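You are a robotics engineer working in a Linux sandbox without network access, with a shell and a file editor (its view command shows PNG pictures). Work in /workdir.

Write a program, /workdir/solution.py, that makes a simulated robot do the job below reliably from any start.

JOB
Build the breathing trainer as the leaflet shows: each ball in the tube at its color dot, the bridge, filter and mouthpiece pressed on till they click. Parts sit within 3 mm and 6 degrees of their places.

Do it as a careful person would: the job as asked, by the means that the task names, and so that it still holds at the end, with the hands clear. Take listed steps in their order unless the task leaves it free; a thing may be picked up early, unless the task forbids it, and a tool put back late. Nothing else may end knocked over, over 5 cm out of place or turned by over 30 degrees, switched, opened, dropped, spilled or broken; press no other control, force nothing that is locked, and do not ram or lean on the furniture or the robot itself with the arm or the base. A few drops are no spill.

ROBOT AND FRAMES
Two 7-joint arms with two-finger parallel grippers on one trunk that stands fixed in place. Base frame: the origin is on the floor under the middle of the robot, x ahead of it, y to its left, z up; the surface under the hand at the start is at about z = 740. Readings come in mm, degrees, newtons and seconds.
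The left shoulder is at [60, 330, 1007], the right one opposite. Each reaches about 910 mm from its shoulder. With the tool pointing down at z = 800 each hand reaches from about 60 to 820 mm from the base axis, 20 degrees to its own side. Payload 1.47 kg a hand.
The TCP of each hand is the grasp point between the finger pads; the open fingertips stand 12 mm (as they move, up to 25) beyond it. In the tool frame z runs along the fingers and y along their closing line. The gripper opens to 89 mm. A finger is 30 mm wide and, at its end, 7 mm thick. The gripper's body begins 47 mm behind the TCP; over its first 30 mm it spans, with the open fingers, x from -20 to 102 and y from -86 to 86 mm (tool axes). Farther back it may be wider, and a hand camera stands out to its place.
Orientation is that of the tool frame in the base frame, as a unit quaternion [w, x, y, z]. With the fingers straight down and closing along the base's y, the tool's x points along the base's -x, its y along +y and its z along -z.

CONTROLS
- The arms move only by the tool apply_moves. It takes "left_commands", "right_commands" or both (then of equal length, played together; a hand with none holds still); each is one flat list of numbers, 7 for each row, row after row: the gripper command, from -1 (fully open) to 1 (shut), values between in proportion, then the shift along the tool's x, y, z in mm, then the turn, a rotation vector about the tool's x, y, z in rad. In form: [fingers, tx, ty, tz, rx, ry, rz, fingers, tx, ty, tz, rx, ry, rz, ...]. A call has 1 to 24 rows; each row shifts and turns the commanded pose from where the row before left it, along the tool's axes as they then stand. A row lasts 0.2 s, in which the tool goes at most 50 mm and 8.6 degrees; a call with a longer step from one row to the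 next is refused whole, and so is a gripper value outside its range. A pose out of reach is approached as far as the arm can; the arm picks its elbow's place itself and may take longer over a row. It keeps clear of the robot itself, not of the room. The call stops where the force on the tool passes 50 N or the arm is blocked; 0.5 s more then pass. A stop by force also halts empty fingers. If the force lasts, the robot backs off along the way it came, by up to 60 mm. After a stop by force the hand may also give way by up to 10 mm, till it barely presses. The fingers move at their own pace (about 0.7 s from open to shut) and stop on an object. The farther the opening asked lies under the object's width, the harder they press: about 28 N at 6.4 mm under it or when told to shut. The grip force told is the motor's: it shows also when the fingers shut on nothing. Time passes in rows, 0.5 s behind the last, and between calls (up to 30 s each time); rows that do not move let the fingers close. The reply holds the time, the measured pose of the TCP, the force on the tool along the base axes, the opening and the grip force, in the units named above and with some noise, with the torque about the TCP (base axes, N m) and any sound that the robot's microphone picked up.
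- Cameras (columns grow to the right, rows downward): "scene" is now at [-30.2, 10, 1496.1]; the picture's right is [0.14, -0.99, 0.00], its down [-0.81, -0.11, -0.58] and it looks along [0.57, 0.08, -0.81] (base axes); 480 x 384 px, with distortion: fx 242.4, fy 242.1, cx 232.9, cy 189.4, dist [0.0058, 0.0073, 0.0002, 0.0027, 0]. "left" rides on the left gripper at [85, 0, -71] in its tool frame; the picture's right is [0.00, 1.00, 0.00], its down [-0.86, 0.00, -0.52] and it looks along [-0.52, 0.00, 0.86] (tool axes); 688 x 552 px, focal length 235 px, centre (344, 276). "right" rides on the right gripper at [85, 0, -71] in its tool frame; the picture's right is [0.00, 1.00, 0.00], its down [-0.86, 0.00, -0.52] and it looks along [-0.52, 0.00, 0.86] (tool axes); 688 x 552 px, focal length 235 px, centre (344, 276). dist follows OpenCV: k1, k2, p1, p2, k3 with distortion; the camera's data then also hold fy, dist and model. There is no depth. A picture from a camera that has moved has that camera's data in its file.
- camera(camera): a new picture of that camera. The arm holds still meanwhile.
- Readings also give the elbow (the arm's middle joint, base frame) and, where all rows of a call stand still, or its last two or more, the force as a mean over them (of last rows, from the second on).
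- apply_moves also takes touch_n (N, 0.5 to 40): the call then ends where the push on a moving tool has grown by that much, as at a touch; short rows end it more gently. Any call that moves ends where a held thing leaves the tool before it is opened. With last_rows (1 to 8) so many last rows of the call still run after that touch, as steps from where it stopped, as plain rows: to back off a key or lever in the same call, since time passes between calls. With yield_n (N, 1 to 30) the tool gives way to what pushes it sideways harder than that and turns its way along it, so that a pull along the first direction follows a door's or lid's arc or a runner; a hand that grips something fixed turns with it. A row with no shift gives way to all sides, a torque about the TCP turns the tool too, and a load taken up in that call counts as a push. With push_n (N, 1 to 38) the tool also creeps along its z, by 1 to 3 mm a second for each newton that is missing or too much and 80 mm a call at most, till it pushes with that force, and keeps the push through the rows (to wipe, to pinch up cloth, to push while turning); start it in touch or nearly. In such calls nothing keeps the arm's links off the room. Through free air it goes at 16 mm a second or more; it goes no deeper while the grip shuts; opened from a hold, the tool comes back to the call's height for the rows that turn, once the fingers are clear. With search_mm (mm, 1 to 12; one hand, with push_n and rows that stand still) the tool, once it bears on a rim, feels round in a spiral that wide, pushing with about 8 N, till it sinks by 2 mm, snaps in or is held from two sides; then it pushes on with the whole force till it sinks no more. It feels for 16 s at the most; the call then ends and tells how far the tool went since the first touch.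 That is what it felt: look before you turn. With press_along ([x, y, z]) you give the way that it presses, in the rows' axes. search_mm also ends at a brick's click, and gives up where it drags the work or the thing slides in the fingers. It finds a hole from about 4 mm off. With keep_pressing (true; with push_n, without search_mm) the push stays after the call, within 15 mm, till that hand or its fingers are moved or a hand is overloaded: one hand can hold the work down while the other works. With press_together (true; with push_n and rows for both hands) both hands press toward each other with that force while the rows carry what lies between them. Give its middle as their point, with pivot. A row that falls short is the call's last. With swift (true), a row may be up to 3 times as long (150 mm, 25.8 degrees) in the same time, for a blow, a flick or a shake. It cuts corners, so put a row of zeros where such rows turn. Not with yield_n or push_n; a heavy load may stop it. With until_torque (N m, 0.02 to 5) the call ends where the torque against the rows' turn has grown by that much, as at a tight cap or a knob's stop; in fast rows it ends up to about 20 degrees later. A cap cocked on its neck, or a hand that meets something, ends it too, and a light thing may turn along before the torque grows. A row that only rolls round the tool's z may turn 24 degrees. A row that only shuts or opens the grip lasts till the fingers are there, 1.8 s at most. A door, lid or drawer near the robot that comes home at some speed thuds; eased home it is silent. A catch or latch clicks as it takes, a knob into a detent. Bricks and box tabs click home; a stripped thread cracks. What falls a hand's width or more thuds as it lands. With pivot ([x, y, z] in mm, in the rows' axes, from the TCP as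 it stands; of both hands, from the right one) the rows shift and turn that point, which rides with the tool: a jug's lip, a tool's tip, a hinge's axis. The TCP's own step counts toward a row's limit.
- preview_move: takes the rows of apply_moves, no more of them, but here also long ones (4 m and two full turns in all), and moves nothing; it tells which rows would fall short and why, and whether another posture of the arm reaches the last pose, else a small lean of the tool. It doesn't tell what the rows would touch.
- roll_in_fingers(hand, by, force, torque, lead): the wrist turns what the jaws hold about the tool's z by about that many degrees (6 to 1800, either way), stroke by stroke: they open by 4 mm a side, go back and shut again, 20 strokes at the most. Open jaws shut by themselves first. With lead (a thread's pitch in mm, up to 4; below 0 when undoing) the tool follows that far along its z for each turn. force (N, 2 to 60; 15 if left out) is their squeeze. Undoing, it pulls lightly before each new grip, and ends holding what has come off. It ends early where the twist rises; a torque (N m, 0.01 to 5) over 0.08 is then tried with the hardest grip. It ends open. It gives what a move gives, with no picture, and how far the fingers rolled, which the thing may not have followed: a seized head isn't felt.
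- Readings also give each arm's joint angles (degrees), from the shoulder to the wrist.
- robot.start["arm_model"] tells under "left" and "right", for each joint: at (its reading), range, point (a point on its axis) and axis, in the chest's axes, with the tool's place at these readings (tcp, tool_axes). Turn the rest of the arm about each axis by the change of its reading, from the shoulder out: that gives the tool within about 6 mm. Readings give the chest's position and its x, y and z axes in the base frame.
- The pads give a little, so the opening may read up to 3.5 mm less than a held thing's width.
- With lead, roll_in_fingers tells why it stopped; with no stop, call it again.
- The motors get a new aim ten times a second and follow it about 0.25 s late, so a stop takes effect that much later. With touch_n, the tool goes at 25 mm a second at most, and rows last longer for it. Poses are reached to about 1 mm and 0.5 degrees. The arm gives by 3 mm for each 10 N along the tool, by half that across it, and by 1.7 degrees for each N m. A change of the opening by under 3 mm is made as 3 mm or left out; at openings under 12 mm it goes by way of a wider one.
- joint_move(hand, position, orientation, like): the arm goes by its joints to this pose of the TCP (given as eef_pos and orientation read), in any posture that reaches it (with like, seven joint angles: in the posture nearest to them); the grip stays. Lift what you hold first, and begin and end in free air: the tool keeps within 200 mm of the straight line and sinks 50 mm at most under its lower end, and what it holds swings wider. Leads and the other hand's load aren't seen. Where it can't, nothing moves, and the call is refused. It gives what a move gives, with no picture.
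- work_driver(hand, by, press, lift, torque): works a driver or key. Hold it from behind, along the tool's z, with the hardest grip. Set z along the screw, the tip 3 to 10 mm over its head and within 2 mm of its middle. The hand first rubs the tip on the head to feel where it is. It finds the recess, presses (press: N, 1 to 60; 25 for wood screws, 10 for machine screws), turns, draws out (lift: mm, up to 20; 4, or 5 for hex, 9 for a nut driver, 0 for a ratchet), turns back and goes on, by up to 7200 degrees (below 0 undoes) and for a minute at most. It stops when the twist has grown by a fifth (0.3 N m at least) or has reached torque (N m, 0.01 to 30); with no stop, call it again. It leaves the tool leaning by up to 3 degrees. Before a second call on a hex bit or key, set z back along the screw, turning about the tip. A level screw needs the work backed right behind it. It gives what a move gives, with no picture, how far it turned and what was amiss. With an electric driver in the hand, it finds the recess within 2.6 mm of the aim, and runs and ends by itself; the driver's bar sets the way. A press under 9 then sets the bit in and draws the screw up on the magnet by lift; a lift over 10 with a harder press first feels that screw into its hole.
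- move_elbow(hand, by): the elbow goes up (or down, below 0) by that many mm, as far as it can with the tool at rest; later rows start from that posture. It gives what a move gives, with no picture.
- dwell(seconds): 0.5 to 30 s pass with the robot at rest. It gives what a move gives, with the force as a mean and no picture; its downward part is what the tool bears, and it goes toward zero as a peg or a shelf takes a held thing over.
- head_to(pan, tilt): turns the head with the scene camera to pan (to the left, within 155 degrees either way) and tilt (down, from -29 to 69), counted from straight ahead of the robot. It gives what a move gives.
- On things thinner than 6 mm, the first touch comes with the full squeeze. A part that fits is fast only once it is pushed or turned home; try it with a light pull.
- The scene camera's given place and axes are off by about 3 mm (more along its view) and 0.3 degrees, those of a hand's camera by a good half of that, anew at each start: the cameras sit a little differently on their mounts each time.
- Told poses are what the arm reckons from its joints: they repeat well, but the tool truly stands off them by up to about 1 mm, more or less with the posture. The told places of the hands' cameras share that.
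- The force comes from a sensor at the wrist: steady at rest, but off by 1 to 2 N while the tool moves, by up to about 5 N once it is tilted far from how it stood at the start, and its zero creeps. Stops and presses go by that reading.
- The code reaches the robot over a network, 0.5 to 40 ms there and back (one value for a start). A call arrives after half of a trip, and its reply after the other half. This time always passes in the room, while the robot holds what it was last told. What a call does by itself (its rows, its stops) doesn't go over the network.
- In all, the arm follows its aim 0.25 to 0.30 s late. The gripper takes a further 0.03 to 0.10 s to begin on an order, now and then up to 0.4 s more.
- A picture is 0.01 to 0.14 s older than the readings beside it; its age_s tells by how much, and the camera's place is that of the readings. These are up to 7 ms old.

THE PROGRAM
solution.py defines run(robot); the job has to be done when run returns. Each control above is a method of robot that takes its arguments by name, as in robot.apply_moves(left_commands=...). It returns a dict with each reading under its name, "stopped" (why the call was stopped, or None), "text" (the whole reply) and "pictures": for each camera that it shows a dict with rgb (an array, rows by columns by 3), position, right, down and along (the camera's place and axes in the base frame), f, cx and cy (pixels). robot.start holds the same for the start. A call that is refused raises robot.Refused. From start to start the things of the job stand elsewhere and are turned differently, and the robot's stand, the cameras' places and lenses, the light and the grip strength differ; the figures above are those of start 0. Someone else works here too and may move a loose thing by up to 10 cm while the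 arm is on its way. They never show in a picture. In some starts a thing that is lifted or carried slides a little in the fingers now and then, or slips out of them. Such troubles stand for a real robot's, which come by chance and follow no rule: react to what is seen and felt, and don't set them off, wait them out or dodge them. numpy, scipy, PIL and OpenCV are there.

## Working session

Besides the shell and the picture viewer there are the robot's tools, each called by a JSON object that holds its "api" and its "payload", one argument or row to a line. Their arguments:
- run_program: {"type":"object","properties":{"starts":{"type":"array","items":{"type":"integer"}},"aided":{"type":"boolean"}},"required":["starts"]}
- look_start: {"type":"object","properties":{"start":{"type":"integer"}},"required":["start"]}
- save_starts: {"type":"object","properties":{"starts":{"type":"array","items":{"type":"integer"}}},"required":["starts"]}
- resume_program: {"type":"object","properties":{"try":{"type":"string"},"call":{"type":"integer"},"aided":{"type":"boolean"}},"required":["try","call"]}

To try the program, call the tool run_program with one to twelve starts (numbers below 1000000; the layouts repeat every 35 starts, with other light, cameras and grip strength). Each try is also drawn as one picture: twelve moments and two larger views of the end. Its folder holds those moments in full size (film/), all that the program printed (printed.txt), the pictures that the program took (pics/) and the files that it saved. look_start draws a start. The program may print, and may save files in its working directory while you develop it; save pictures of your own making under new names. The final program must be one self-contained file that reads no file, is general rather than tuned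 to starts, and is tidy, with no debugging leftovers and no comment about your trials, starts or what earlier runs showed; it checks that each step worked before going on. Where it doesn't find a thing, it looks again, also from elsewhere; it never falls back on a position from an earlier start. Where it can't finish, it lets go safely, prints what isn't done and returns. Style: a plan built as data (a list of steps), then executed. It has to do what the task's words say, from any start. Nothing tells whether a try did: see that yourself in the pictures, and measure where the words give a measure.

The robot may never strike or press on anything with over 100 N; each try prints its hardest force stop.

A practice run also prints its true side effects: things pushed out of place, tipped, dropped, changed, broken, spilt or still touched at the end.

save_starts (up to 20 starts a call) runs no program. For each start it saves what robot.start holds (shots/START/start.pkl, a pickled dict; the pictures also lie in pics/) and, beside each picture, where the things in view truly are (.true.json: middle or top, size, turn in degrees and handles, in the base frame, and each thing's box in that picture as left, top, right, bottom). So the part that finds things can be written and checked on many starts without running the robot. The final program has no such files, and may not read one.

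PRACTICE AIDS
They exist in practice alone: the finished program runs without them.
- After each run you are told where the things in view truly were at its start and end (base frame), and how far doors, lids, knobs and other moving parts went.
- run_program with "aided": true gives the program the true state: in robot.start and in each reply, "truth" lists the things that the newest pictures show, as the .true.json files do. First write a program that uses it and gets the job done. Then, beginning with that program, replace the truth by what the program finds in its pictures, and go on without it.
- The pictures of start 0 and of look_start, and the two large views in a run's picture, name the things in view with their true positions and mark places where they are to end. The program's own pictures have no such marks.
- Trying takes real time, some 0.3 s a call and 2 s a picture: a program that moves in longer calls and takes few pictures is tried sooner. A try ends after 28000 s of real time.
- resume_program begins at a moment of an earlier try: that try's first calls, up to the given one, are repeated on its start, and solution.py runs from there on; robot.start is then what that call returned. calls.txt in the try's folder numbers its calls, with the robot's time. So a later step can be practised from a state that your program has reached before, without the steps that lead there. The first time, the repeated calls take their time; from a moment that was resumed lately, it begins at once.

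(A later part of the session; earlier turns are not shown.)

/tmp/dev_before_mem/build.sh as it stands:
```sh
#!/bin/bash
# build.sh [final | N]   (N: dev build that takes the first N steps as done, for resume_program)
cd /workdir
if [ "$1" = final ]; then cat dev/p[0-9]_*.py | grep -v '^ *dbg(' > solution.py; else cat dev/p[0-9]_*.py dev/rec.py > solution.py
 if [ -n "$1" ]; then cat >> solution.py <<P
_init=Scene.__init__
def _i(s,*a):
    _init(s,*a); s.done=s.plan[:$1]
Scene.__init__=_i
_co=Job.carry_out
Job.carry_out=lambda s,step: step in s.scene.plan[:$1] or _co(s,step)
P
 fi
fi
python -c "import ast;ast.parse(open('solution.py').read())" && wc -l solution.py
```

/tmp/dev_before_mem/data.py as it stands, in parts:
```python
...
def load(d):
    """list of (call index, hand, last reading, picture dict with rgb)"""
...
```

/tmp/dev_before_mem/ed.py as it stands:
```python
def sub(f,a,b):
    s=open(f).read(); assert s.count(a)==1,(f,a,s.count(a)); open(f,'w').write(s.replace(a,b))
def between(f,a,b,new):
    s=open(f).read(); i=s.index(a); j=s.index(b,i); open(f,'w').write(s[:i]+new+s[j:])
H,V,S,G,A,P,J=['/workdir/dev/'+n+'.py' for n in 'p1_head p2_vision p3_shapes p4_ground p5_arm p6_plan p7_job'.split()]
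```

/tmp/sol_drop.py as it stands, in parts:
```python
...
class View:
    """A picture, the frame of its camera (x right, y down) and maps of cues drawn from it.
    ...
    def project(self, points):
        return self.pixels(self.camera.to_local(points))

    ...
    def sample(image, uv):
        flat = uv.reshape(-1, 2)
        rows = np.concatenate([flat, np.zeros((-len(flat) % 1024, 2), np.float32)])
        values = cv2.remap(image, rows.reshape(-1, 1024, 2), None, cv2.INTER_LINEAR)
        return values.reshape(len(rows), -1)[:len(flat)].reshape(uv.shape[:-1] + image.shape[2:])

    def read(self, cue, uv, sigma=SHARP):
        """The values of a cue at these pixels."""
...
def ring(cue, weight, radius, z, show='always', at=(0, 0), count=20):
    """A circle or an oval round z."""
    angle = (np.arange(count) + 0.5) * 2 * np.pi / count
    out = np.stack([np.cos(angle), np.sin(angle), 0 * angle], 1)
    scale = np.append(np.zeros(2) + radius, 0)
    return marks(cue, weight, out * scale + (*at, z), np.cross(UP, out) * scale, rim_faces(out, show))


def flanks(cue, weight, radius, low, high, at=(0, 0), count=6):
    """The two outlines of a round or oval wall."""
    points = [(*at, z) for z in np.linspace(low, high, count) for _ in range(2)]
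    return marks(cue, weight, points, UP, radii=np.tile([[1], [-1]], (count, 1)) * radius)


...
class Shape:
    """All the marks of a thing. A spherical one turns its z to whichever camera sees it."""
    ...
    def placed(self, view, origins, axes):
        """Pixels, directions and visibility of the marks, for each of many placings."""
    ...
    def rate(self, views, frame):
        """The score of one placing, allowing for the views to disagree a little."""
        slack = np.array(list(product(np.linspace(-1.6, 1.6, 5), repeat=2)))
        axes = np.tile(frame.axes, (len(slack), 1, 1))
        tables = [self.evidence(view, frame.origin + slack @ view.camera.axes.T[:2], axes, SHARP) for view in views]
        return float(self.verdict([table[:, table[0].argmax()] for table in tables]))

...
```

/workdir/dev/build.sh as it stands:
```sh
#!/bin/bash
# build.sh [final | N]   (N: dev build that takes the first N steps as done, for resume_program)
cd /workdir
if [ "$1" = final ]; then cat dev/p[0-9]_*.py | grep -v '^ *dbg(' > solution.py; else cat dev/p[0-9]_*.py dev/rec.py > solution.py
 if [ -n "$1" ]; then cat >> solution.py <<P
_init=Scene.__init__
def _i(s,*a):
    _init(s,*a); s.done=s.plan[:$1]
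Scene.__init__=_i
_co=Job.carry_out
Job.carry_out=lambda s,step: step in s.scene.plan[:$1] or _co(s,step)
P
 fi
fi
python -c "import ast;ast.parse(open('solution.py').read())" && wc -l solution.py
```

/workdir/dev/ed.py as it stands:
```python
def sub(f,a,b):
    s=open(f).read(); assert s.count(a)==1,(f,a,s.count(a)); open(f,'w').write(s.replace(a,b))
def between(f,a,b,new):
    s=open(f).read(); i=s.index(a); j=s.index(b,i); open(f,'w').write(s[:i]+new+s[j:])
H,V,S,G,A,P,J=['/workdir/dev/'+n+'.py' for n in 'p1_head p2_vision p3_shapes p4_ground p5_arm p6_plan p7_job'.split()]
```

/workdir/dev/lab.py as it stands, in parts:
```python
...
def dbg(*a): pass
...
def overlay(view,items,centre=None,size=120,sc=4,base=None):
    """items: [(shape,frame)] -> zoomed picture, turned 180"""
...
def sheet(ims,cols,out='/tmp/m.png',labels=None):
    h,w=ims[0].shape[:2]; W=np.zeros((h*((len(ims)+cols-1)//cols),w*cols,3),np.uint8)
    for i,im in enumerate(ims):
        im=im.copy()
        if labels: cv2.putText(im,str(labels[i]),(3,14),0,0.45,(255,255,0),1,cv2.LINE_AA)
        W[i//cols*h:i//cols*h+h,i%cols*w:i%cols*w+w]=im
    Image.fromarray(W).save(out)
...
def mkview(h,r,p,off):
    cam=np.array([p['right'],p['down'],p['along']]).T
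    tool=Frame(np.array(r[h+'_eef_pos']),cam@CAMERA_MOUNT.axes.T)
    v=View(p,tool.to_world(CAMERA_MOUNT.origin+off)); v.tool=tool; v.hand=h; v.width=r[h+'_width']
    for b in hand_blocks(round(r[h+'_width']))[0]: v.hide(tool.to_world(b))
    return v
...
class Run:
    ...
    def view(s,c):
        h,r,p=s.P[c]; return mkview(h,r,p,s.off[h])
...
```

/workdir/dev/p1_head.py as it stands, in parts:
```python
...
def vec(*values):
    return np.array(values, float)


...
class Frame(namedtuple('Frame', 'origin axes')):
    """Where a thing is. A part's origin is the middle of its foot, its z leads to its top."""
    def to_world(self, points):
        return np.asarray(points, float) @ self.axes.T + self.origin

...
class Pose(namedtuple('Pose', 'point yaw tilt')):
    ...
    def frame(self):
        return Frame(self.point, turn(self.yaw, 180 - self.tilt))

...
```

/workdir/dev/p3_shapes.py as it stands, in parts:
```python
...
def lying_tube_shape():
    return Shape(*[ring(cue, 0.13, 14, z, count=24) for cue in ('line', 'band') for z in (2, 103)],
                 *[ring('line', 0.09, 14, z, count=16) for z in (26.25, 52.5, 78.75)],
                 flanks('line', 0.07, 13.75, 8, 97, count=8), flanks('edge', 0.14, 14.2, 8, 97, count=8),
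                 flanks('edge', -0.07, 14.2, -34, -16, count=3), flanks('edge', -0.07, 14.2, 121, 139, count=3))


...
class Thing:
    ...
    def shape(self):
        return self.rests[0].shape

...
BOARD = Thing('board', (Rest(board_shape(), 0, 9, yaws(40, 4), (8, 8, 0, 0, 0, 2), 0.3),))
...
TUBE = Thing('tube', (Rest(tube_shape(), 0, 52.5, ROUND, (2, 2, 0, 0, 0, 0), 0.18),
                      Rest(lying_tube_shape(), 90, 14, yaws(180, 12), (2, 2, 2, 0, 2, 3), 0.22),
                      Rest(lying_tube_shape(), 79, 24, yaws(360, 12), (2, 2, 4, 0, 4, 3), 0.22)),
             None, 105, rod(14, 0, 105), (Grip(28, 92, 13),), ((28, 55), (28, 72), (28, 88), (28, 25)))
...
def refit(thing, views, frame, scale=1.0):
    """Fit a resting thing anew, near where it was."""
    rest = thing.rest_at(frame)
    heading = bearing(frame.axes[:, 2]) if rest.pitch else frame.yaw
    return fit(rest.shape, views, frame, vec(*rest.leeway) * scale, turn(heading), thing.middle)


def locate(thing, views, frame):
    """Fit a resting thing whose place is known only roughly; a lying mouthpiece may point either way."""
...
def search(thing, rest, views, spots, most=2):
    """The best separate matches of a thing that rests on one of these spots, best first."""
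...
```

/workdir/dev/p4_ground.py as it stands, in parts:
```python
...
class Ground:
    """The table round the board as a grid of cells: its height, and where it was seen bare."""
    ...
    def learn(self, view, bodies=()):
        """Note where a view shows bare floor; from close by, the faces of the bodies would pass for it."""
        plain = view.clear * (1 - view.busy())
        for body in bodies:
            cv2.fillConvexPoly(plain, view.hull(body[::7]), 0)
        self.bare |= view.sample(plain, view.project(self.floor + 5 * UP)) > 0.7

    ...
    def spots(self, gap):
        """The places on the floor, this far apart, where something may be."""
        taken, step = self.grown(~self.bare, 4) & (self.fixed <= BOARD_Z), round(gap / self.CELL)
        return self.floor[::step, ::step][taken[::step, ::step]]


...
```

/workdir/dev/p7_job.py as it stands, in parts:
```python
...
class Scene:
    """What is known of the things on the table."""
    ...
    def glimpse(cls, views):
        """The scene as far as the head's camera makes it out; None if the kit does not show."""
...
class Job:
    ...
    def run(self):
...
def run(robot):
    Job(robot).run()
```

```bash
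cd /workdir && dev/build.sh; for s in 301 302 303; do echo == $s; grep -E "found tube|hover tube|grasp tube|SETBACK|DROP" runs/028_start$s/dbg.txt | awk '/DROP tube/{n++} n>=2' | awk '/ball/{exit} {print}' | cut -c1-150; done
```

```text
1741 solution.py
== 301
[136] DROP tube row 6 [-14.13 120.56 184.02]
[137] SETBACK the left arm dropped it on purpose
[158]   found tube [396.89 155.38 801.5 ] 0.0 0.36
[158]   found tube [208.04 242.01 757.05] 82.98 0.23
[161] grasp tube left cost 0.03 [396.89 155.38 852.76] 60.0 0 44 [ 0.    0.   11.76] refused 0
[165] hover tube [397.26 155.5  801.5 ] 0.0 0.0 shift 0.38 score 0.41
[166] grasp tube left cost 0.03 [397.26 155.5  852.76] 60.0 0 44 [ 0.    0.   11.76] refused 0
[191] grasp tube left cost 0.76 [244.42 261.25 779.28] 27.87 -35 44 [-5.41  0.   18.05] refused 0
[198] hover tube [208.91 241.65 756.02] 27.36 83.85 shift 1.4 score 0.21
[198] SETBACK the tube is not where it was
[219]   found tube [208.08 241.52 757.2 ] 83.41 0.23
[222] grasp tube left cost 1.26 [244.48 260.78 779.16] 27.88 -35 44 [-5.41  0.   18.05] refused 0
[229] hover tube [208.55 242.07 757.87] 28.3 83.99 shift 0.99 score 0.21
[229] SETBACK the tube is not where it was
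[250]   found tube [208.28 241.63 757.7 ] 83.41 0.24
[253] grasp tube left cost 4.13 [244.66 260.94 779.66] 27.95 -35 36 [-5.41  0.   18.05] refused 0
[260] hover tube [209.   241.58 754.98] 28.08 84.64 shift 2.82 score 0.21
[260] SETBACK the tube is not where it was
== 302
[132] DROP tube row 7 [ 43.04 105.34 219.3 ]
[133] SETBACK the left arm dropped it on purpose
[154]   found tube [417.91 291.35 801.5 ] 0.0 0.3
[174]   found tube [417.78 291.07 801.5 ] 0.0 0.29
[194]   found tube [417.98 291.25 801.5 ] 0.0 0.3
[197] grasp tube left cost 3.53 [414.52 293.25 852.76] 150.0 0 44 [ 4.    0.   11.76] refused 0
[201] hover tube [418.78 291.14 801.5 ] 0.0 0.0 shift 0.81 score 0.42
[202] grasp tube left cost 3.53 [415.32 293.14 852.76] 150.0 0 44 [ 4.    0.   11.76] refused 0
[241] SETBACK the tube is not in its place
[263]   found tube [420.04 244.22 766.07] 90.75 0.23
[266] grasp tube left cost 3.91 [432.76 268.24 781.3 ] 62.1 -55 44 [-8.29  0.   15.17] refused 0
[273] hover tube [422.4  244.55 764.35] 62.53 87.82 shift 2.94 score 0.21
[273] SETBACK the tube is not where it was
[294]   found tube [419.85 244.69 766.28] 90.74 0.23
[297] grasp tube left cost 5.9 [432.19 268.03 783.14] 62.13 -45 44 [-7.22  0.   16.98] refused 0
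[304] hover tube [422.44 243.86 761.98] 62.24 89.75 shift 5.08 score 0.2
[304] SETBACK the tube is not where it was
== 303
[182] DROP tube row 3 [ -0.79 172.52 162.85]
[183] SETBACK the left arm dropped it on purpose
[204]   found tube [673.1  130.16 755.06] 90.21 0.33
[204]   found tube [410.76 207.49 801.5 ] 0.0 0.37
[207] grasp tube left cost 0.12 [410.76 207.49 852.76] 60.0 0 44 [ 0.    0.   11.76] refused 0
[211] hover tube [411.13 207.27 801.5 ] 0.0 0.0 shift 0.43 score 0.41
[212] grasp tube left cost 0.12 [411.13 207.27 852.76] 60.0 0 44 [ 0.    0.   11.76] refused 0
[236] SETBACK no way to take the tube
[257]   found tube [673.25 130.04 755.03] 90.26 0.32
[257] SETBACK no way to take the tube
[278]   found tube [673.21 130.33 755.02] 90.32 0.31
[278] SETBACK no way to take the tube
```

```bash
cd /workdir && cat > /tmp/lt.py <<'E'
from lab import *
ims=[];labs=[]
for key,cs in (('028_start301',(198,)),('028_start302',(273,))):
    R=Run(key)
    for c in cs:
        F=[f for f in R.fits if f[0]==c and f[1]=='tube'][-1]; fr=Frame(*F[5]); C=sorted(x for x in R.P if x<=c)
        for k in C[-6:]:
            v=R.view(k); uv=v.project(fr.to_world(TUBE.middle)); 
            if 0<uv[0]<688 and 0<uv[1]<552 and v.sample(v.clear,uv[None])[0]>0:
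                sz=np.linalg.norm(fr.origin-v.camera.origin); size=int(36000/sz)
                ims.append(cv2.resize(overlay(v,[],centre=uv,size=size,sc=3),(300,300),interpolation=cv2.INTER_AREA)); labs.append(f'{key[-3:]} {k} {TUBE.rests[1].shape.rate([v],fr):.2f}')
sheet(ims,4,labels=labs)
E
dev/py /tmp/lt.py
```

```text
(no output)
```

View /tmp/m.png

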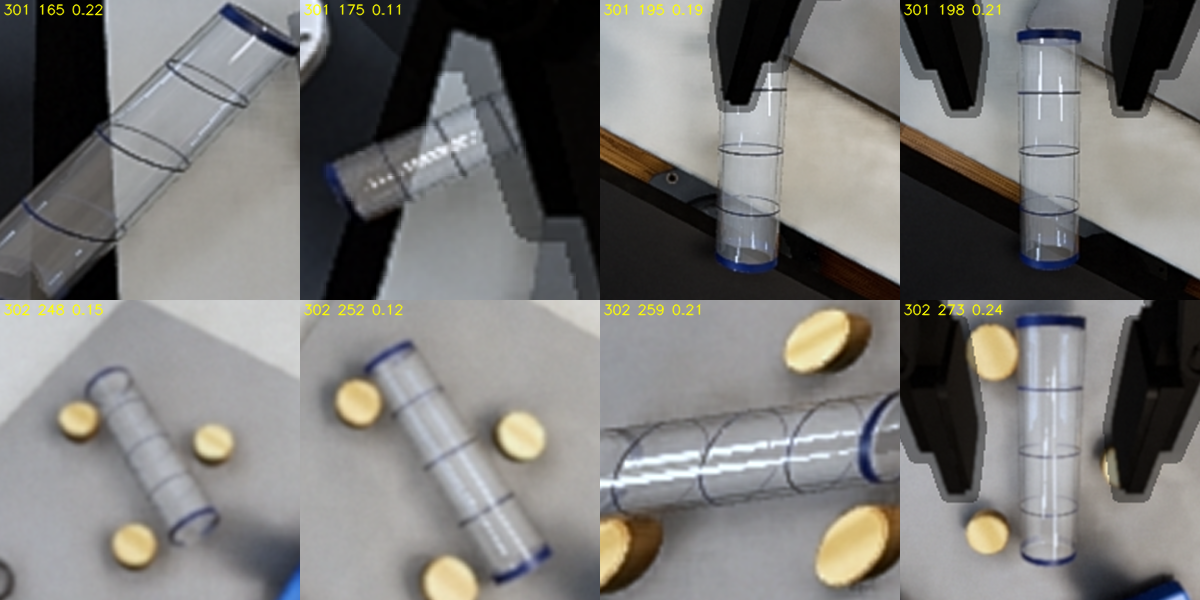

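```bash
cd /workdir && cat > /tmp/lt2.py <<'E'
from lab import *
import re
S=[]
for d in sorted(glob.glob('/workdir/runs/0[12]*')):
    if not os.path.exists(d+'/fits.pkl') or int(os.path.basename(d)[:3])<16: continue
    L=open(d+'/dbg.txt').read().splitlines(); hits=[]
    for l in L:
        m=re.match(r'\[(\d+)\] hover tube \[(.*?)\] \S+ (\S+)',l)
        if m and float(m[3])>45: hits.append(('hover',int(m[1]),vec(*map(float,m[2].split()))))
        m=re.match(r'\[(\d+)\]   found tube \[(.*?)\] (\S+)',l)
        if m and float(m[3])>45: hits.append(('survey',int(m[1]),vec(*map(float,m[2].split()))))
    if not hits: continue
    try: R=Run(os.path.basename(d))
    except Exception as e: print(d,e); continue
    seen=[]
    for kind,c,p in hits:
        if any(k==kind and np.linalg.norm(p-q)<10 for k,q in seen): continue
        seen.append((kind,p))
        F=[f for f in R.fits if f[0]==c and f[1]=='tube' and np.linalg.norm(Frame(*f[5]).to_world(TUBE.middle)-p)<0.1]
        if not F: continue
        n=F[0][2]; C=[x for x in sorted(R.P) if x<=c and R.P[x][0]!='scene'][-n:]
        S.append((os.path.basename(d),kind,c,F[0][5],F[0][6],[(R.P[x],R.off[R.P[x][0]]) for x in C]))
        print(os.path.basename(d),kind,c,n,p.round(),round(F[0][6],2))
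pickle.dump(S,open('/tmp/lying.pkl','wb'))
E
dev/py /tmp/lt2.py
```

```text
016_start129 survey 23 4 [632.  60. 756.] 0.38
016_start129 hover 89 1 [632.  59. 755.] 0.38
018_start164 survey 23 4 [634.  59. 754.] 0.37
018_start164 hover 60 2 [633.  60. 755.] 0.33
019_start237 survey 23 4 [629.  69. 754.] 0.33
019_start237 hover 59 2 [628.  68. 754.] 0.35
023_start241 survey 23 4 [592. 167. 754.] 0.3
023_start241 hover 99 2 [593. 168. 754.] 0.28
026_start300 survey 112 4 [210.  99. 757.] 0.24
026_start300 hover 230 2 [210. 101. 757.] 0.27
026_start301 survey 89 4 [194. 374. 752.] 0.23
026_start301 hover 207 2 [201. 377. 753.] 0.25
026_start303 survey 118 4 [403. 173. 763.] 0.23
026_start303 hover 241 2 [407. 171. 761.] 0.23
026_start303 survey 376 4 [321. -28. 770.] 0.25
026_start303 hover 384 2 [322. -27. 769.] 0.26
026_start305 survey 91 4 [307. -48. 762.] 0.22
026_start305 hover 300 2 [309. -40. 763.] 0.28
028_start301 survey 86 4 [208. 242. 756.] 0.23
028_start301 hover 198 2 [209. 242. 756.] 0.21
028_start302 survey 263 4 [420. 244. 766.] 0.23
028_start302 hover 273 2 [422. 245. 764.] 0.21
028_start303 survey 136 4 [673. 130. 755.] 0.33
028_start304 survey 23 4 [633.  60. 754.] 0.37
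028_start304 hover 91 2 [633.  60. 754.] 0.32
028_start304 survey 146 4 [ 249. -372.  754.] 0.24
028_start304 survey 214 4 [276. -24. 754.] 0.23
028_start304 hover 224 2 [277. -24. 759.] 0.23
028_start304 hover 289 2 [ 248. -369.  754.] 0.25
028_start304 survey 345 4 [ 399. -179.  762.] 0.28
028_start304 hover 395 2 [ 399. -179.  762.] 0.27
```

```bash
cd /workdir && cat > dev/lt3.py <<'E'
# responses of candidate mark groups on true lying tubes; false matches of the present shape
from lab import *
S=pickle.load(open('/tmp/lying.pkl','rb'))
def groups():
    G={}
    for show in ('near','far'):
        for cue in ('line','band','blue'): G[f'end {cue} {show}']=[ring(cue,.5,14,z,show,count=24) for z in (2,103)]
        G[f'end edge {show}']=[ring('edge',.25,14,z,show,count=24) for z in (0,4.1,100.9,105)]
        G[f'quarter {show}']=[ring('line',1/3,14,z,show,count=24) for z in (26.25,52.5,78.75)]
    G['flank line']=[flanks('line',1,13.75,8,97,count=8)]; G['flank edge']=[flanks('edge',1,14.2,8,97,count=8)]
    G['flank band']=[flanks('band',1,12.5,8,97,count=8)]
    G['beyond edge']=[flanks('edge',.5,14.2,-34,-16,count=3),flanks('edge',.5,14.2,121,139,count=3)]
    G['inner blue']=[ring('blue',.25,14,z,'near',count=12) for z in (14,39,66,91)]
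    G['inner line']=[ring('line',.25,14,z,'near',count=12) for z in (14,39,66,91)]
    G['inner white']=[ring('white',.25,14,z,'near',count=12) for z in (14,39,66,91)]
    return {k:Shape(*v) for k,v in G.items()}
G=groups()
def resp(views,fr):
    out=[]
    for sh in G.values():
        got=most=0
        for v in views:
            sh2=sh; uv,run,shown=sh.placed(v,fr.origin[None],fr.axes[None]); 
            best=None
            val=v.read(sh.cues[0],uv)
            if val.ndim==3:
                x,y=run[...,0],run[...,1]; val=(val[...,0]*(y*y-x*x)-val[...,1]*2*x*y)/(x*x+y*y+1e-6)
            got+=(val*shown).sum(); most+=shown.sum()
        out.append(got/max(most,1))
    return out
def mk(s): return [mkview(*p,off) for p,off in s[5]]
if __name__=='__main__':
    print(list(G))
    X=[]
    for s in S:
        V=mk(s); m=locate(TUBE,V,Frame(*s[3])); r=resp(V,m.frame); X.append(r)
        print(s[0][:3],s[0][-3:],s[1][0],f'{m.score:.2f} |',' '.join(f'{x:5.2f}' for x in r))
    print('mean'+' '*13,' '.join(f'{x:5.2f}' for x in np.mean(X,0))); print('sd  '+' '*13,' '.join(f'{x:5.2f}' for x in np.std(X,0)))
E
dev/py dev/lt3.py
```

```text
['end line near', 'end band near', 'end blue near', 'end edge near', 'quarter near', 'end line far', 'end band far', 'end blue far', 'end edge far', 'quarter far', 'flank line', 'flank edge', 'flank band', 'beyond edge', 'inner blue', 'inner line', 'inner white']
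016 129 s 0.37 |  0.41  0.51  0.29  0.42  0.24  0.27  0.40  0.08  0.26  0.13  0.06  0.42  0.40 -0.07 -0.01 -0.01  0.49
016 129 h 0.39 |  0.43  0.52  0.68  0.31  0.51  0.18  0.42  0.03  0.22  0.38  0.20  0.39  0.32 -0.11  0.00  0.05  0.45
018 164 s 0.37 |  0.48  0.55  0.15  0.45  0.25  0.29  0.40  0.09  0.29  0.16  0.07  0.54  0.45 -0.10  0.00  0.01  0.43
018 164 h 0.33 |  0.31  0.47  0.63  0.46  0.42  0.15  0.46  0.01  0.37  0.30  0.08  0.40  0.28 -0.04  0.00  0.02  0.42
019 237 s 0.33 |  0.43  0.52  0.15  0.49  0.22  0.21  0.30  0.11  0.19  0.13  0.02  0.58  0.44 -0.02  0.01 -0.01  0.43
019 237 h 0.35 |  0.31  0.57  0.48  0.51  0.39  0.22  0.34  0.10  0.31  0.25  0.12  0.53  0.37 -0.06  0.00  0.07  0.33
023 241 s 0.29 |  0.31  0.36  0.06  0.35  0.16  0.21  0.29  0.06  0.18  0.11  0.08  0.43  0.35 -0.02  0.01 -0.01  0.43
023 241 h 0.28 |  0.37  0.44  0.73  0.42  0.41 -0.00  0.10  0.28  0.15  0.24  0.31  0.40  0.37  0.01  0.00 -0.05  0.49
026 300 s 0.24 |  0.39  0.60  0.87  0.49  0.44  0.05  0.16  0.23  0.15  0.22  0.03  0.18  0.16  0.00  0.00 -0.01  0.60
026 300 h 0.27 |  0.29  0.44  0.51  0.34  0.39  0.14  0.13  0.09  0.13  0.25  0.09  0.38  0.27 -0.02  0.00  0.03  0.41
026 301 s 0.24 |  0.25  0.47  0.80  0.39  0.29  0.11  0.12  0.47  0.12  0.08  0.13  0.30  0.18 -0.05  0.02 -0.01  0.59
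026 301 h 0.25 |  0.32  0.46  0.81  0.39  0.25  0.10  0.25  0.32  0.22  0.08  0.09  0.29  0.20 -0.12  0.07  0.04  0.54
026 303 s 0.23 |  0.34  0.43  0.79  0.35  0.31  0.13  0.12  0.38  0.11  0.13  0.15  0.13  0.24 -0.03  0.03  0.00  0.43
026 303 h 0.23 |  0.37  0.44  0.95  0.32  0.27  0.15  0.13  0.54  0.07  0.10  0.27  0.17  0.34 -0.04  0.01 -0.10  0.61
026 303 s 0.25 |  0.35  0.53  0.91  0.37  0.37  0.11  0.14  0.63  0.12  0.14  0.17  0.12  0.20 -0.08  0.08 -0.07  0.47
026 303 h 0.26 |  0.23  0.57  0.97  0.32  0.33  0.04  0.05  0.40 -0.05  0.32  0.20  0.26  0.21 -0.10  0.17 -0.12  0.44
026 305 s 0.22 |  0.28  0.37  0.78  0.29  0.33  0.10  0.11  0.33  0.10  0.07  0.07  0.19  0.18 -0.05  0.00 -0.08  0.60
026 305 h 0.28 |  0.48  0.57  0.94  0.20  0.22  0.14  0.21  0.56  0.12  0.13  0.09  0.35  0.22 -0.12  0.36  0.04  0.27
028 301 s 0.23 |  0.29  0.40  0.91  0.43  0.44  0.03  0.07  0.39  0.15  0.25  0.09  0.26  0.31  0.01  0.00 -0.06  0.55
028 301 h 0.21 |  0.12  0.35  0.93  0.39  0.41 -0.03 -0.02  0.29  0.03  0.43  0.12  0.22  0.31  0.00  0.02 -0.03  0.71
028 302 s 0.23 |  0.37  0.41  0.40  0.35  0.19  0.18  0.18  0.12  0.11  0.07  0.15  0.19  0.41 -0.00  0.00 -0.02  0.40
028 302 h 0.21 |  0.40  0.50  0.69  0.36  0.33  0.15  0.16  0.30  0.04  0.07  0.24  0.19  0.26  0.01  0.00 -0.03  0.48
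028 303 s 0.33 |  0.44  0.53  0.55  0.45  0.35  0.25  0.34  0.31  0.25  0.23  0.05  0.29  0.21  0.02  0.01 -0.03  0.33
028 304 s 0.37 |  0.41  0.50  0.26  0.42  0.28  0.30  0.38  0.09  0.26  0.19  0.09  0.50  0.43 -0.07  0.00  0.01  0.45
028 304 h 0.32 |  0.36  0.52  0.43  0.46  0.34  0.19  0.33  0.05  0.33  0.19  0.06  0.49  0.34 -0.07  0.00  0.03  0.33
028 304 s 0.24 |  0.34  0.42  0.69  0.37  0.33  0.21  0.18  0.14  0.17  0.08  0.08  0.16  0.16 -0.07  0.00 -0.01  0.40
028 304 s 0.24 |  0.37  0.47  0.89  0.36  0.30  0.15  0.30  0.49  0.26  0.13  0.03  0.13  0.09 -0.11  0.00 -0.04  0.54
028 304 h 0.23 |  0.48  0.48  0.76  0.44  0.22  0.10  0.10  0.29  0.33  0.10  0.03  0.35  0.17 -0.13  0.23  0.02  0.47
028 304 h 0.25 |  0.42  0.58  0.32  0.35  0.18  0.19  0.20  0.03  0.13  0.00  0.17  0.29  0.05 -0.06  0.01  0.05  0.64
028 304 s 0.28 |  0.33  0.52  0.58  0.45  0.30  0.18  0.23  0.15  0.22  0.13  0.11  0.24  0.33  0.03  0.00  0.01  0.45
028 304 h 0.27 |  0.18  0.68  0.84  0.52  0.38  0.02  0.08  0.04  0.10  0.16  0.16  0.45  0.06 -0.01  0.00 -0.06  0.75
mean               0.35  0.49  0.64  0.39  0.32  0.15  0.22  0.24  0.18  0.17  0.12  0.32  0.27 -0.05  0.03 -0.01  0.48
sd                 0.08  0.07  0.26  0.07  0.08  0.08  0.12  0.18  0.10  0.10  0.07  0.13  0.11  0.05  0.08  0.04  0.11
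```

```bash
cd /workdir/dev && python - <<'E'
from ed import *
between(S,"def lying_tube_shape():","def ball_shape",'''def lying_tube_shape():
    ends, quarters, between = (2, 103), (26.25, 52.5, 78.75), (14, 39, 66, 91)
    return Shape(*[ring(cue, weight, 14, z, 'near', count=16)
                   for cue, weight in (('band', 0.2), ('line', 0.1), ('blue', 0.13)) for z in ends],
                 *[ring('edge', 0.07, 14, z, 'near', count=12) for z in (0, 4.1, 100.9, 105)],
                 *[ring('band', 0.05, 14, z, 'far', count=12) for z in ends],
                 *[ring('line', 0.17, 14, z, 'near', count=16) for z in quarters],
                 *[ring('line', 0.04, 14, z, 'far', count=8) for z in quarters],
                 *[ring(cue, -0.08, 14, z, 'near', count=6) for cue in ('line', 'blue') for z in between],
                 flanks('edge', 0.14, 14.2, 8, 97, count=8), flanks('band', 0.06, 12.5, 8, 97),
                 flanks('edge', -0.06, 14.2, -34, -16, count=3), flanks('edge', -0.06, 14.2, 121, 139, count=3))


''')
E
cd ..; cat > dev/lt4.py <<'E'
from lab import *
import time
S=pickle.load(open('/tmp/lying.pkl','rb'))
def mk(s): return [mkview(*p,off) for p,off in s[5]]
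def scene(key):
    R=Run(key); c=[c for c in R.P if R.P[c][0]=='scene'][0]; p=R.P[c][2]; return R,Scene.glimpse([View(p,p['position'])])
part=int(sys.argv[1])
for s in S[part::2]:
    V=mk(s); fr=Frame(*s[3]); m=locate(TUBE,V,fr); true=m.frame.to_world(TUBE.middle); txt=''
    if s[1]=='survey':
        R,sc=scene(s[0]); sc.board=refit(BOARD,V,sc.board,0.4).frame; g=Ground(sc.board,sc.leaflet)
        for v in V: g.learn(v)
        M=[m for rest in TUBE.rests[1:2] for m in search(TUBE,rest,V,g.spots(6),5)]
        txt=' '.join(f"{x.score:.2f}{'T' if np.linalg.norm(x.frame.to_world(TUBE.middle)-true)<8 else tuple(int(u) for u in x.frame.to_world(TUBE.middle)[:2]-sc.base.origin[:2])}" for x in M[:6])
    print(s[0][:3],s[0][-3:],s[1][0],f'{s[4]:.2f} -> {m.score:.2f}',true.round(1),round(m.frame.lean,1),txt,flush=True)
E
(dev/py dev/lt4.py 0 > /tmp/a.txt & dev/py dev/lt4.py 1 > /tmp/b.txt; wait); sort /tmp/a.txt /tmp/b.txt
```

```text
016 129 h 0.38 -> 0.46 [633.9  59.4 753.3] 89.5 
016 129 s 0.38 -> 0.42 [631.3  59.9 756.2] 90.9 0.42T 0.42T 0.19(145, 93) 0.19(144, 93) 0.19(194, 92) 0.18(194, 91)
018 164 h 0.33 -> 0.42 [632.9  59.7 754.2] 90.5 
018 164 s 0.37 -> 0.40 [633.7  59.5 754.4] 90.2 0.40T 0.40T 0.18(147, 89) 0.18(147, 88) 0.18(195, 86) 0.18(195, 86)
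019 237 h 0.35 -> 0.44 [628.7  67.9 753.7] 90.1 
019 237 s 0.33 -> 0.38 [629.   68.6 754.6] 91.1 0.38T 0.38T 0.22(-168, -33) 0.21(-168, -33) 0.20(196, 98) 0.20(197, 98)
023 241 h 0.28 -> 0.43 [592.9 168.2 753.6] 89.5 
023 241 s 0.30 -> 0.33 [592.4 167.1 753.1] 90.4 0.34T 0.33T 0.17(-161, -49) 0.15(-159, -68) 0.14(-164, -18) 0.12(94, -424)
026 300 h 0.27 -> 0.36 [210.5 101.1 756.7] 83.4 
026 300 s 0.24 -> 0.42 [209.8  99.1 757.8] 82.3 0.42T 0.41T 0.13(-98, -34) 0.12(-98, -7) 0.12(-46, 47) 0.10(90, -423)
026 301 h 0.25 -> 0.35 [201.1 377.4 752.8] 90.0 
026 301 s 0.23 -> 0.39 [194.7 374.1 753.2] 90.2 0.39T 0.39T 0.26(-166, -63) 0.25(-166, -91) 0.25(-164, -112) 0.24(-166, -63)
026 303 h 0.23 -> 0.38 [406.8 171.5 761.4] 91.1 
026 303 h 0.26 -> 0.42 [321.4 -27.6 771. ] 81.1 
026 303 s 0.23 -> 0.37 [403.4 172.3 763.1] 90.7 0.37T 0.37T 0.27(-153, 106) 0.26(-153, 106) 0.24(-160, 86) 0.24(-160, 85)
026 303 s 0.25 -> 0.42 [321.  -28.3 771.8] 81.5 0.42T 0.37T 0.26(-153, 105) 0.26(-153, 105) 0.24(-149, 116) 0.24(-161, 83)
026 305 h 0.28 -> 0.41 [309.3 -40.1 763.1] 90.5 
026 305 s 0.22 -> 0.41 [308.  -46.3 762.9] 88.1 0.41T 0.41T 0.20(-147, -98) 0.19(-146, -101) 0.17(-219, -24) 0.17(-71, 9)
028 301 h 0.21 -> 0.40 [208.7 242.  756.9] 84.3 
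028 301 s 0.23 -> 0.42 [207.6 241.8 756.8] 83.1 0.42T 0.40T 0.25(-166, -106) 0.24(-167, -61) 0.23(-166, -109) 0.18(-166, -58)
028 302 h 0.21 -> 0.37 [422.6 244.  763.2] 89.3 
028 302 s 0.23 -> 0.32 [420.1 244.1 766.3] 90.8 0.33T 0.32T 0.20(-212, 47) 0.19(-212, 48) 0.14(-212, 28) 0.12(-159, 106)
028 303 s 0.33 -> 0.41 [673.3 130.1 755.1] 90.4 0.41T 0.41T 0.27(-153, 105) 0.26(-153, 105) 0.23(-148, 120) 0.18(-145, 122)
028 304 h 0.23 -> 0.34 [276.5 -24.4 759.2] 82.9 
028 304 h 0.25 -> 0.31 [ 248.7 -369.5  754. ] 89.7 
028 304 h 0.27 -> 0.47 [ 399.2 -178.9  763.5] 89.8 
028 304 h 0.32 -> 0.39 [633.4  59.8 754. ] 90.1 
028 304 s 0.23 -> 0.40 [276.1 -24.4 755.8] 84.1 0.39T 0.38T 0.37(-206, -344) 0.37(-206, -344) 0.16(-204, 0) 0.14(-156, 4)
028 304 s 0.24 -> 0.37 [ 248.9 -371.2  755.1] 88.5 0.37T 0.37T 0.13(-182, -347) 0.13(-41, 46) 0.12(96, -428) 0.12(-94, 3)
028 304 s 0.28 -> 0.41 [ 398.9 -179.2  762. ] 90.6 0.41T 0.41T 0.13(-94, -8) 0.13(-94, -38) 0.13(-67, -130) 0.12(-40, 44)
028 304 s 0.37 -> 0.40 [633.4  59.7 754.2] 90.3 0.40T 0.40T 0.18(153, 87) 0.18(153, 87) 0.17(202, 85) 0.13(-39, 43)
```

```bash
cd /workdir; cat > /tmp/lt5.py <<'E'
from lt3 import *
ims=[]
for s in S:
    if (s[0],s[1]) in (('028_start303','survey'),('026_start301','survey'),('019_start237','survey'),('028_start302','survey'),('023_start241','survey')):
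        V=mk(s); R=Run(s[0]); c=[c for c in R.P if R.P[c][0]=='scene'][0]; p=R.P[c][2]; sc=Scene.glimpse([View(p,p['position'])])
        sc.board=refit(BOARD,V,sc.board,0.4).frame; g=Ground(sc.board,sc.leaflet)
        for v in V: g.learn(v)
        true=Frame(*s[3]).to_world(TUBE.middle)
        M=[m for m in search(TUBE,TUBE.rests[1],V,g.spots(6),5) if np.linalg.norm(m.frame.to_world(TUBE.middle)-true)>10]
        m=M[0]; print(s[0],round(m.score,2),m.frame.to_world(TUBE.middle),round(m.frame.lean),' '.join(f'{x:5.2f}' for x in resp(V,m.frame)),[round(TUBE.rests[1].shape.rate([v],m.frame),2) for v in V])
        print('    standing',[(round(m.score,2),m.frame.origin[:2].round().tolist()) for m in search(TUBE,TUBE.rests[0],V,g.spots(4),5)])
        if len(ims)<8:
            for v in V: ims.append(overlay(v,[(TUBE.rests[1].shape,m.frame)],size=150,sc=2))
sheet(ims,4)
E
cp /tmp/lt5.py dev/lt5.py; dev/py dev/lt5.py
```

```text
019_start237 0.22 [288.61 -63.61 751.76] 85  0.30  0.50  0.39  0.33  0.01  0.23  0.38  0.35  0.21 -0.01  0.01 -0.01  0.01 -0.08  0.00  0.02  0.61 [0.2, 0.0, 0.23, 0.0]
    standing [(0.34, [425.0, 120.0]), (0.32, [449.0, 176.0]), (0.13, [581.0, -473.0]), (0.12, [478.0, 22.0]), (0.1, [507.0, -423.0])]
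023_start241 0.17 [244.92 -27.72 753.92] 88  0.14  0.26  0.58  0.29  0.00  0.10  0.20  0.37  0.13  0.00  0.00 -0.08 -0.03 -0.09  0.00  0.01  0.44 [0.18, 0.0, 0.15, 0.01]
    standing [(0.3, [419.0, 239.0]), (0.24, [374.0, 170.0]), (0.13, [427.0, 70.0]), (0.13, [531.0, -423.0]), (0.09, [291.0, 211.0])]
026_start301 0.26 [240.06 -47.44 755.37] 86  0.32  0.57  0.48  0.26  0.00  0.20  0.36  0.42  0.20  0.00 -0.00 -0.07 -0.00 -0.05 -0.01 -0.01  0.39 [0.26, 0.0, 0.23, 0.01]
    standing [(0.41, [501.0, 159.0]), (0.36, [420.0, 239.0]), (0.13, [533.0, -424.0]), (0.13, [427.0, 71.0]), (0.09, [319.0, -178.0])]
028_start302 0.2 [196.2  116.49 756.43] 92  0.14  0.37  0.71  0.22  0.01  0.10  0.22  0.64  0.19  0.02 -0.02 -0.10 -0.04 -0.08  0.00  0.01  0.53 [0.17, 0.0, 0.15, 0.0]
    standing [(0.13, [427.0, 121.0]), (0.13, [532.0, -370.0]), (0.12, [288.0, 187.0]), (0.1, [426.0, 55.0]), (0.1, [445.0, 92.0])]
028_start303 0.27 [250.51 125.23 750.42] 90  0.33  0.56  0.70  0.33 -0.00  0.20  0.48  0.61  0.24  0.02 -0.00 -0.12 -0.01 -0.21  0.00  0.00  0.47 [0.17, 0.19, 0.27, 0.0]
    standing [(0.35, [374.0, 170.0]), (0.35, [419.0, 240.0]), (0.14, [427.0, 71.0]), (0.13, [533.0, -424.0]), (0.08, [303.0, 68.0])]
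```

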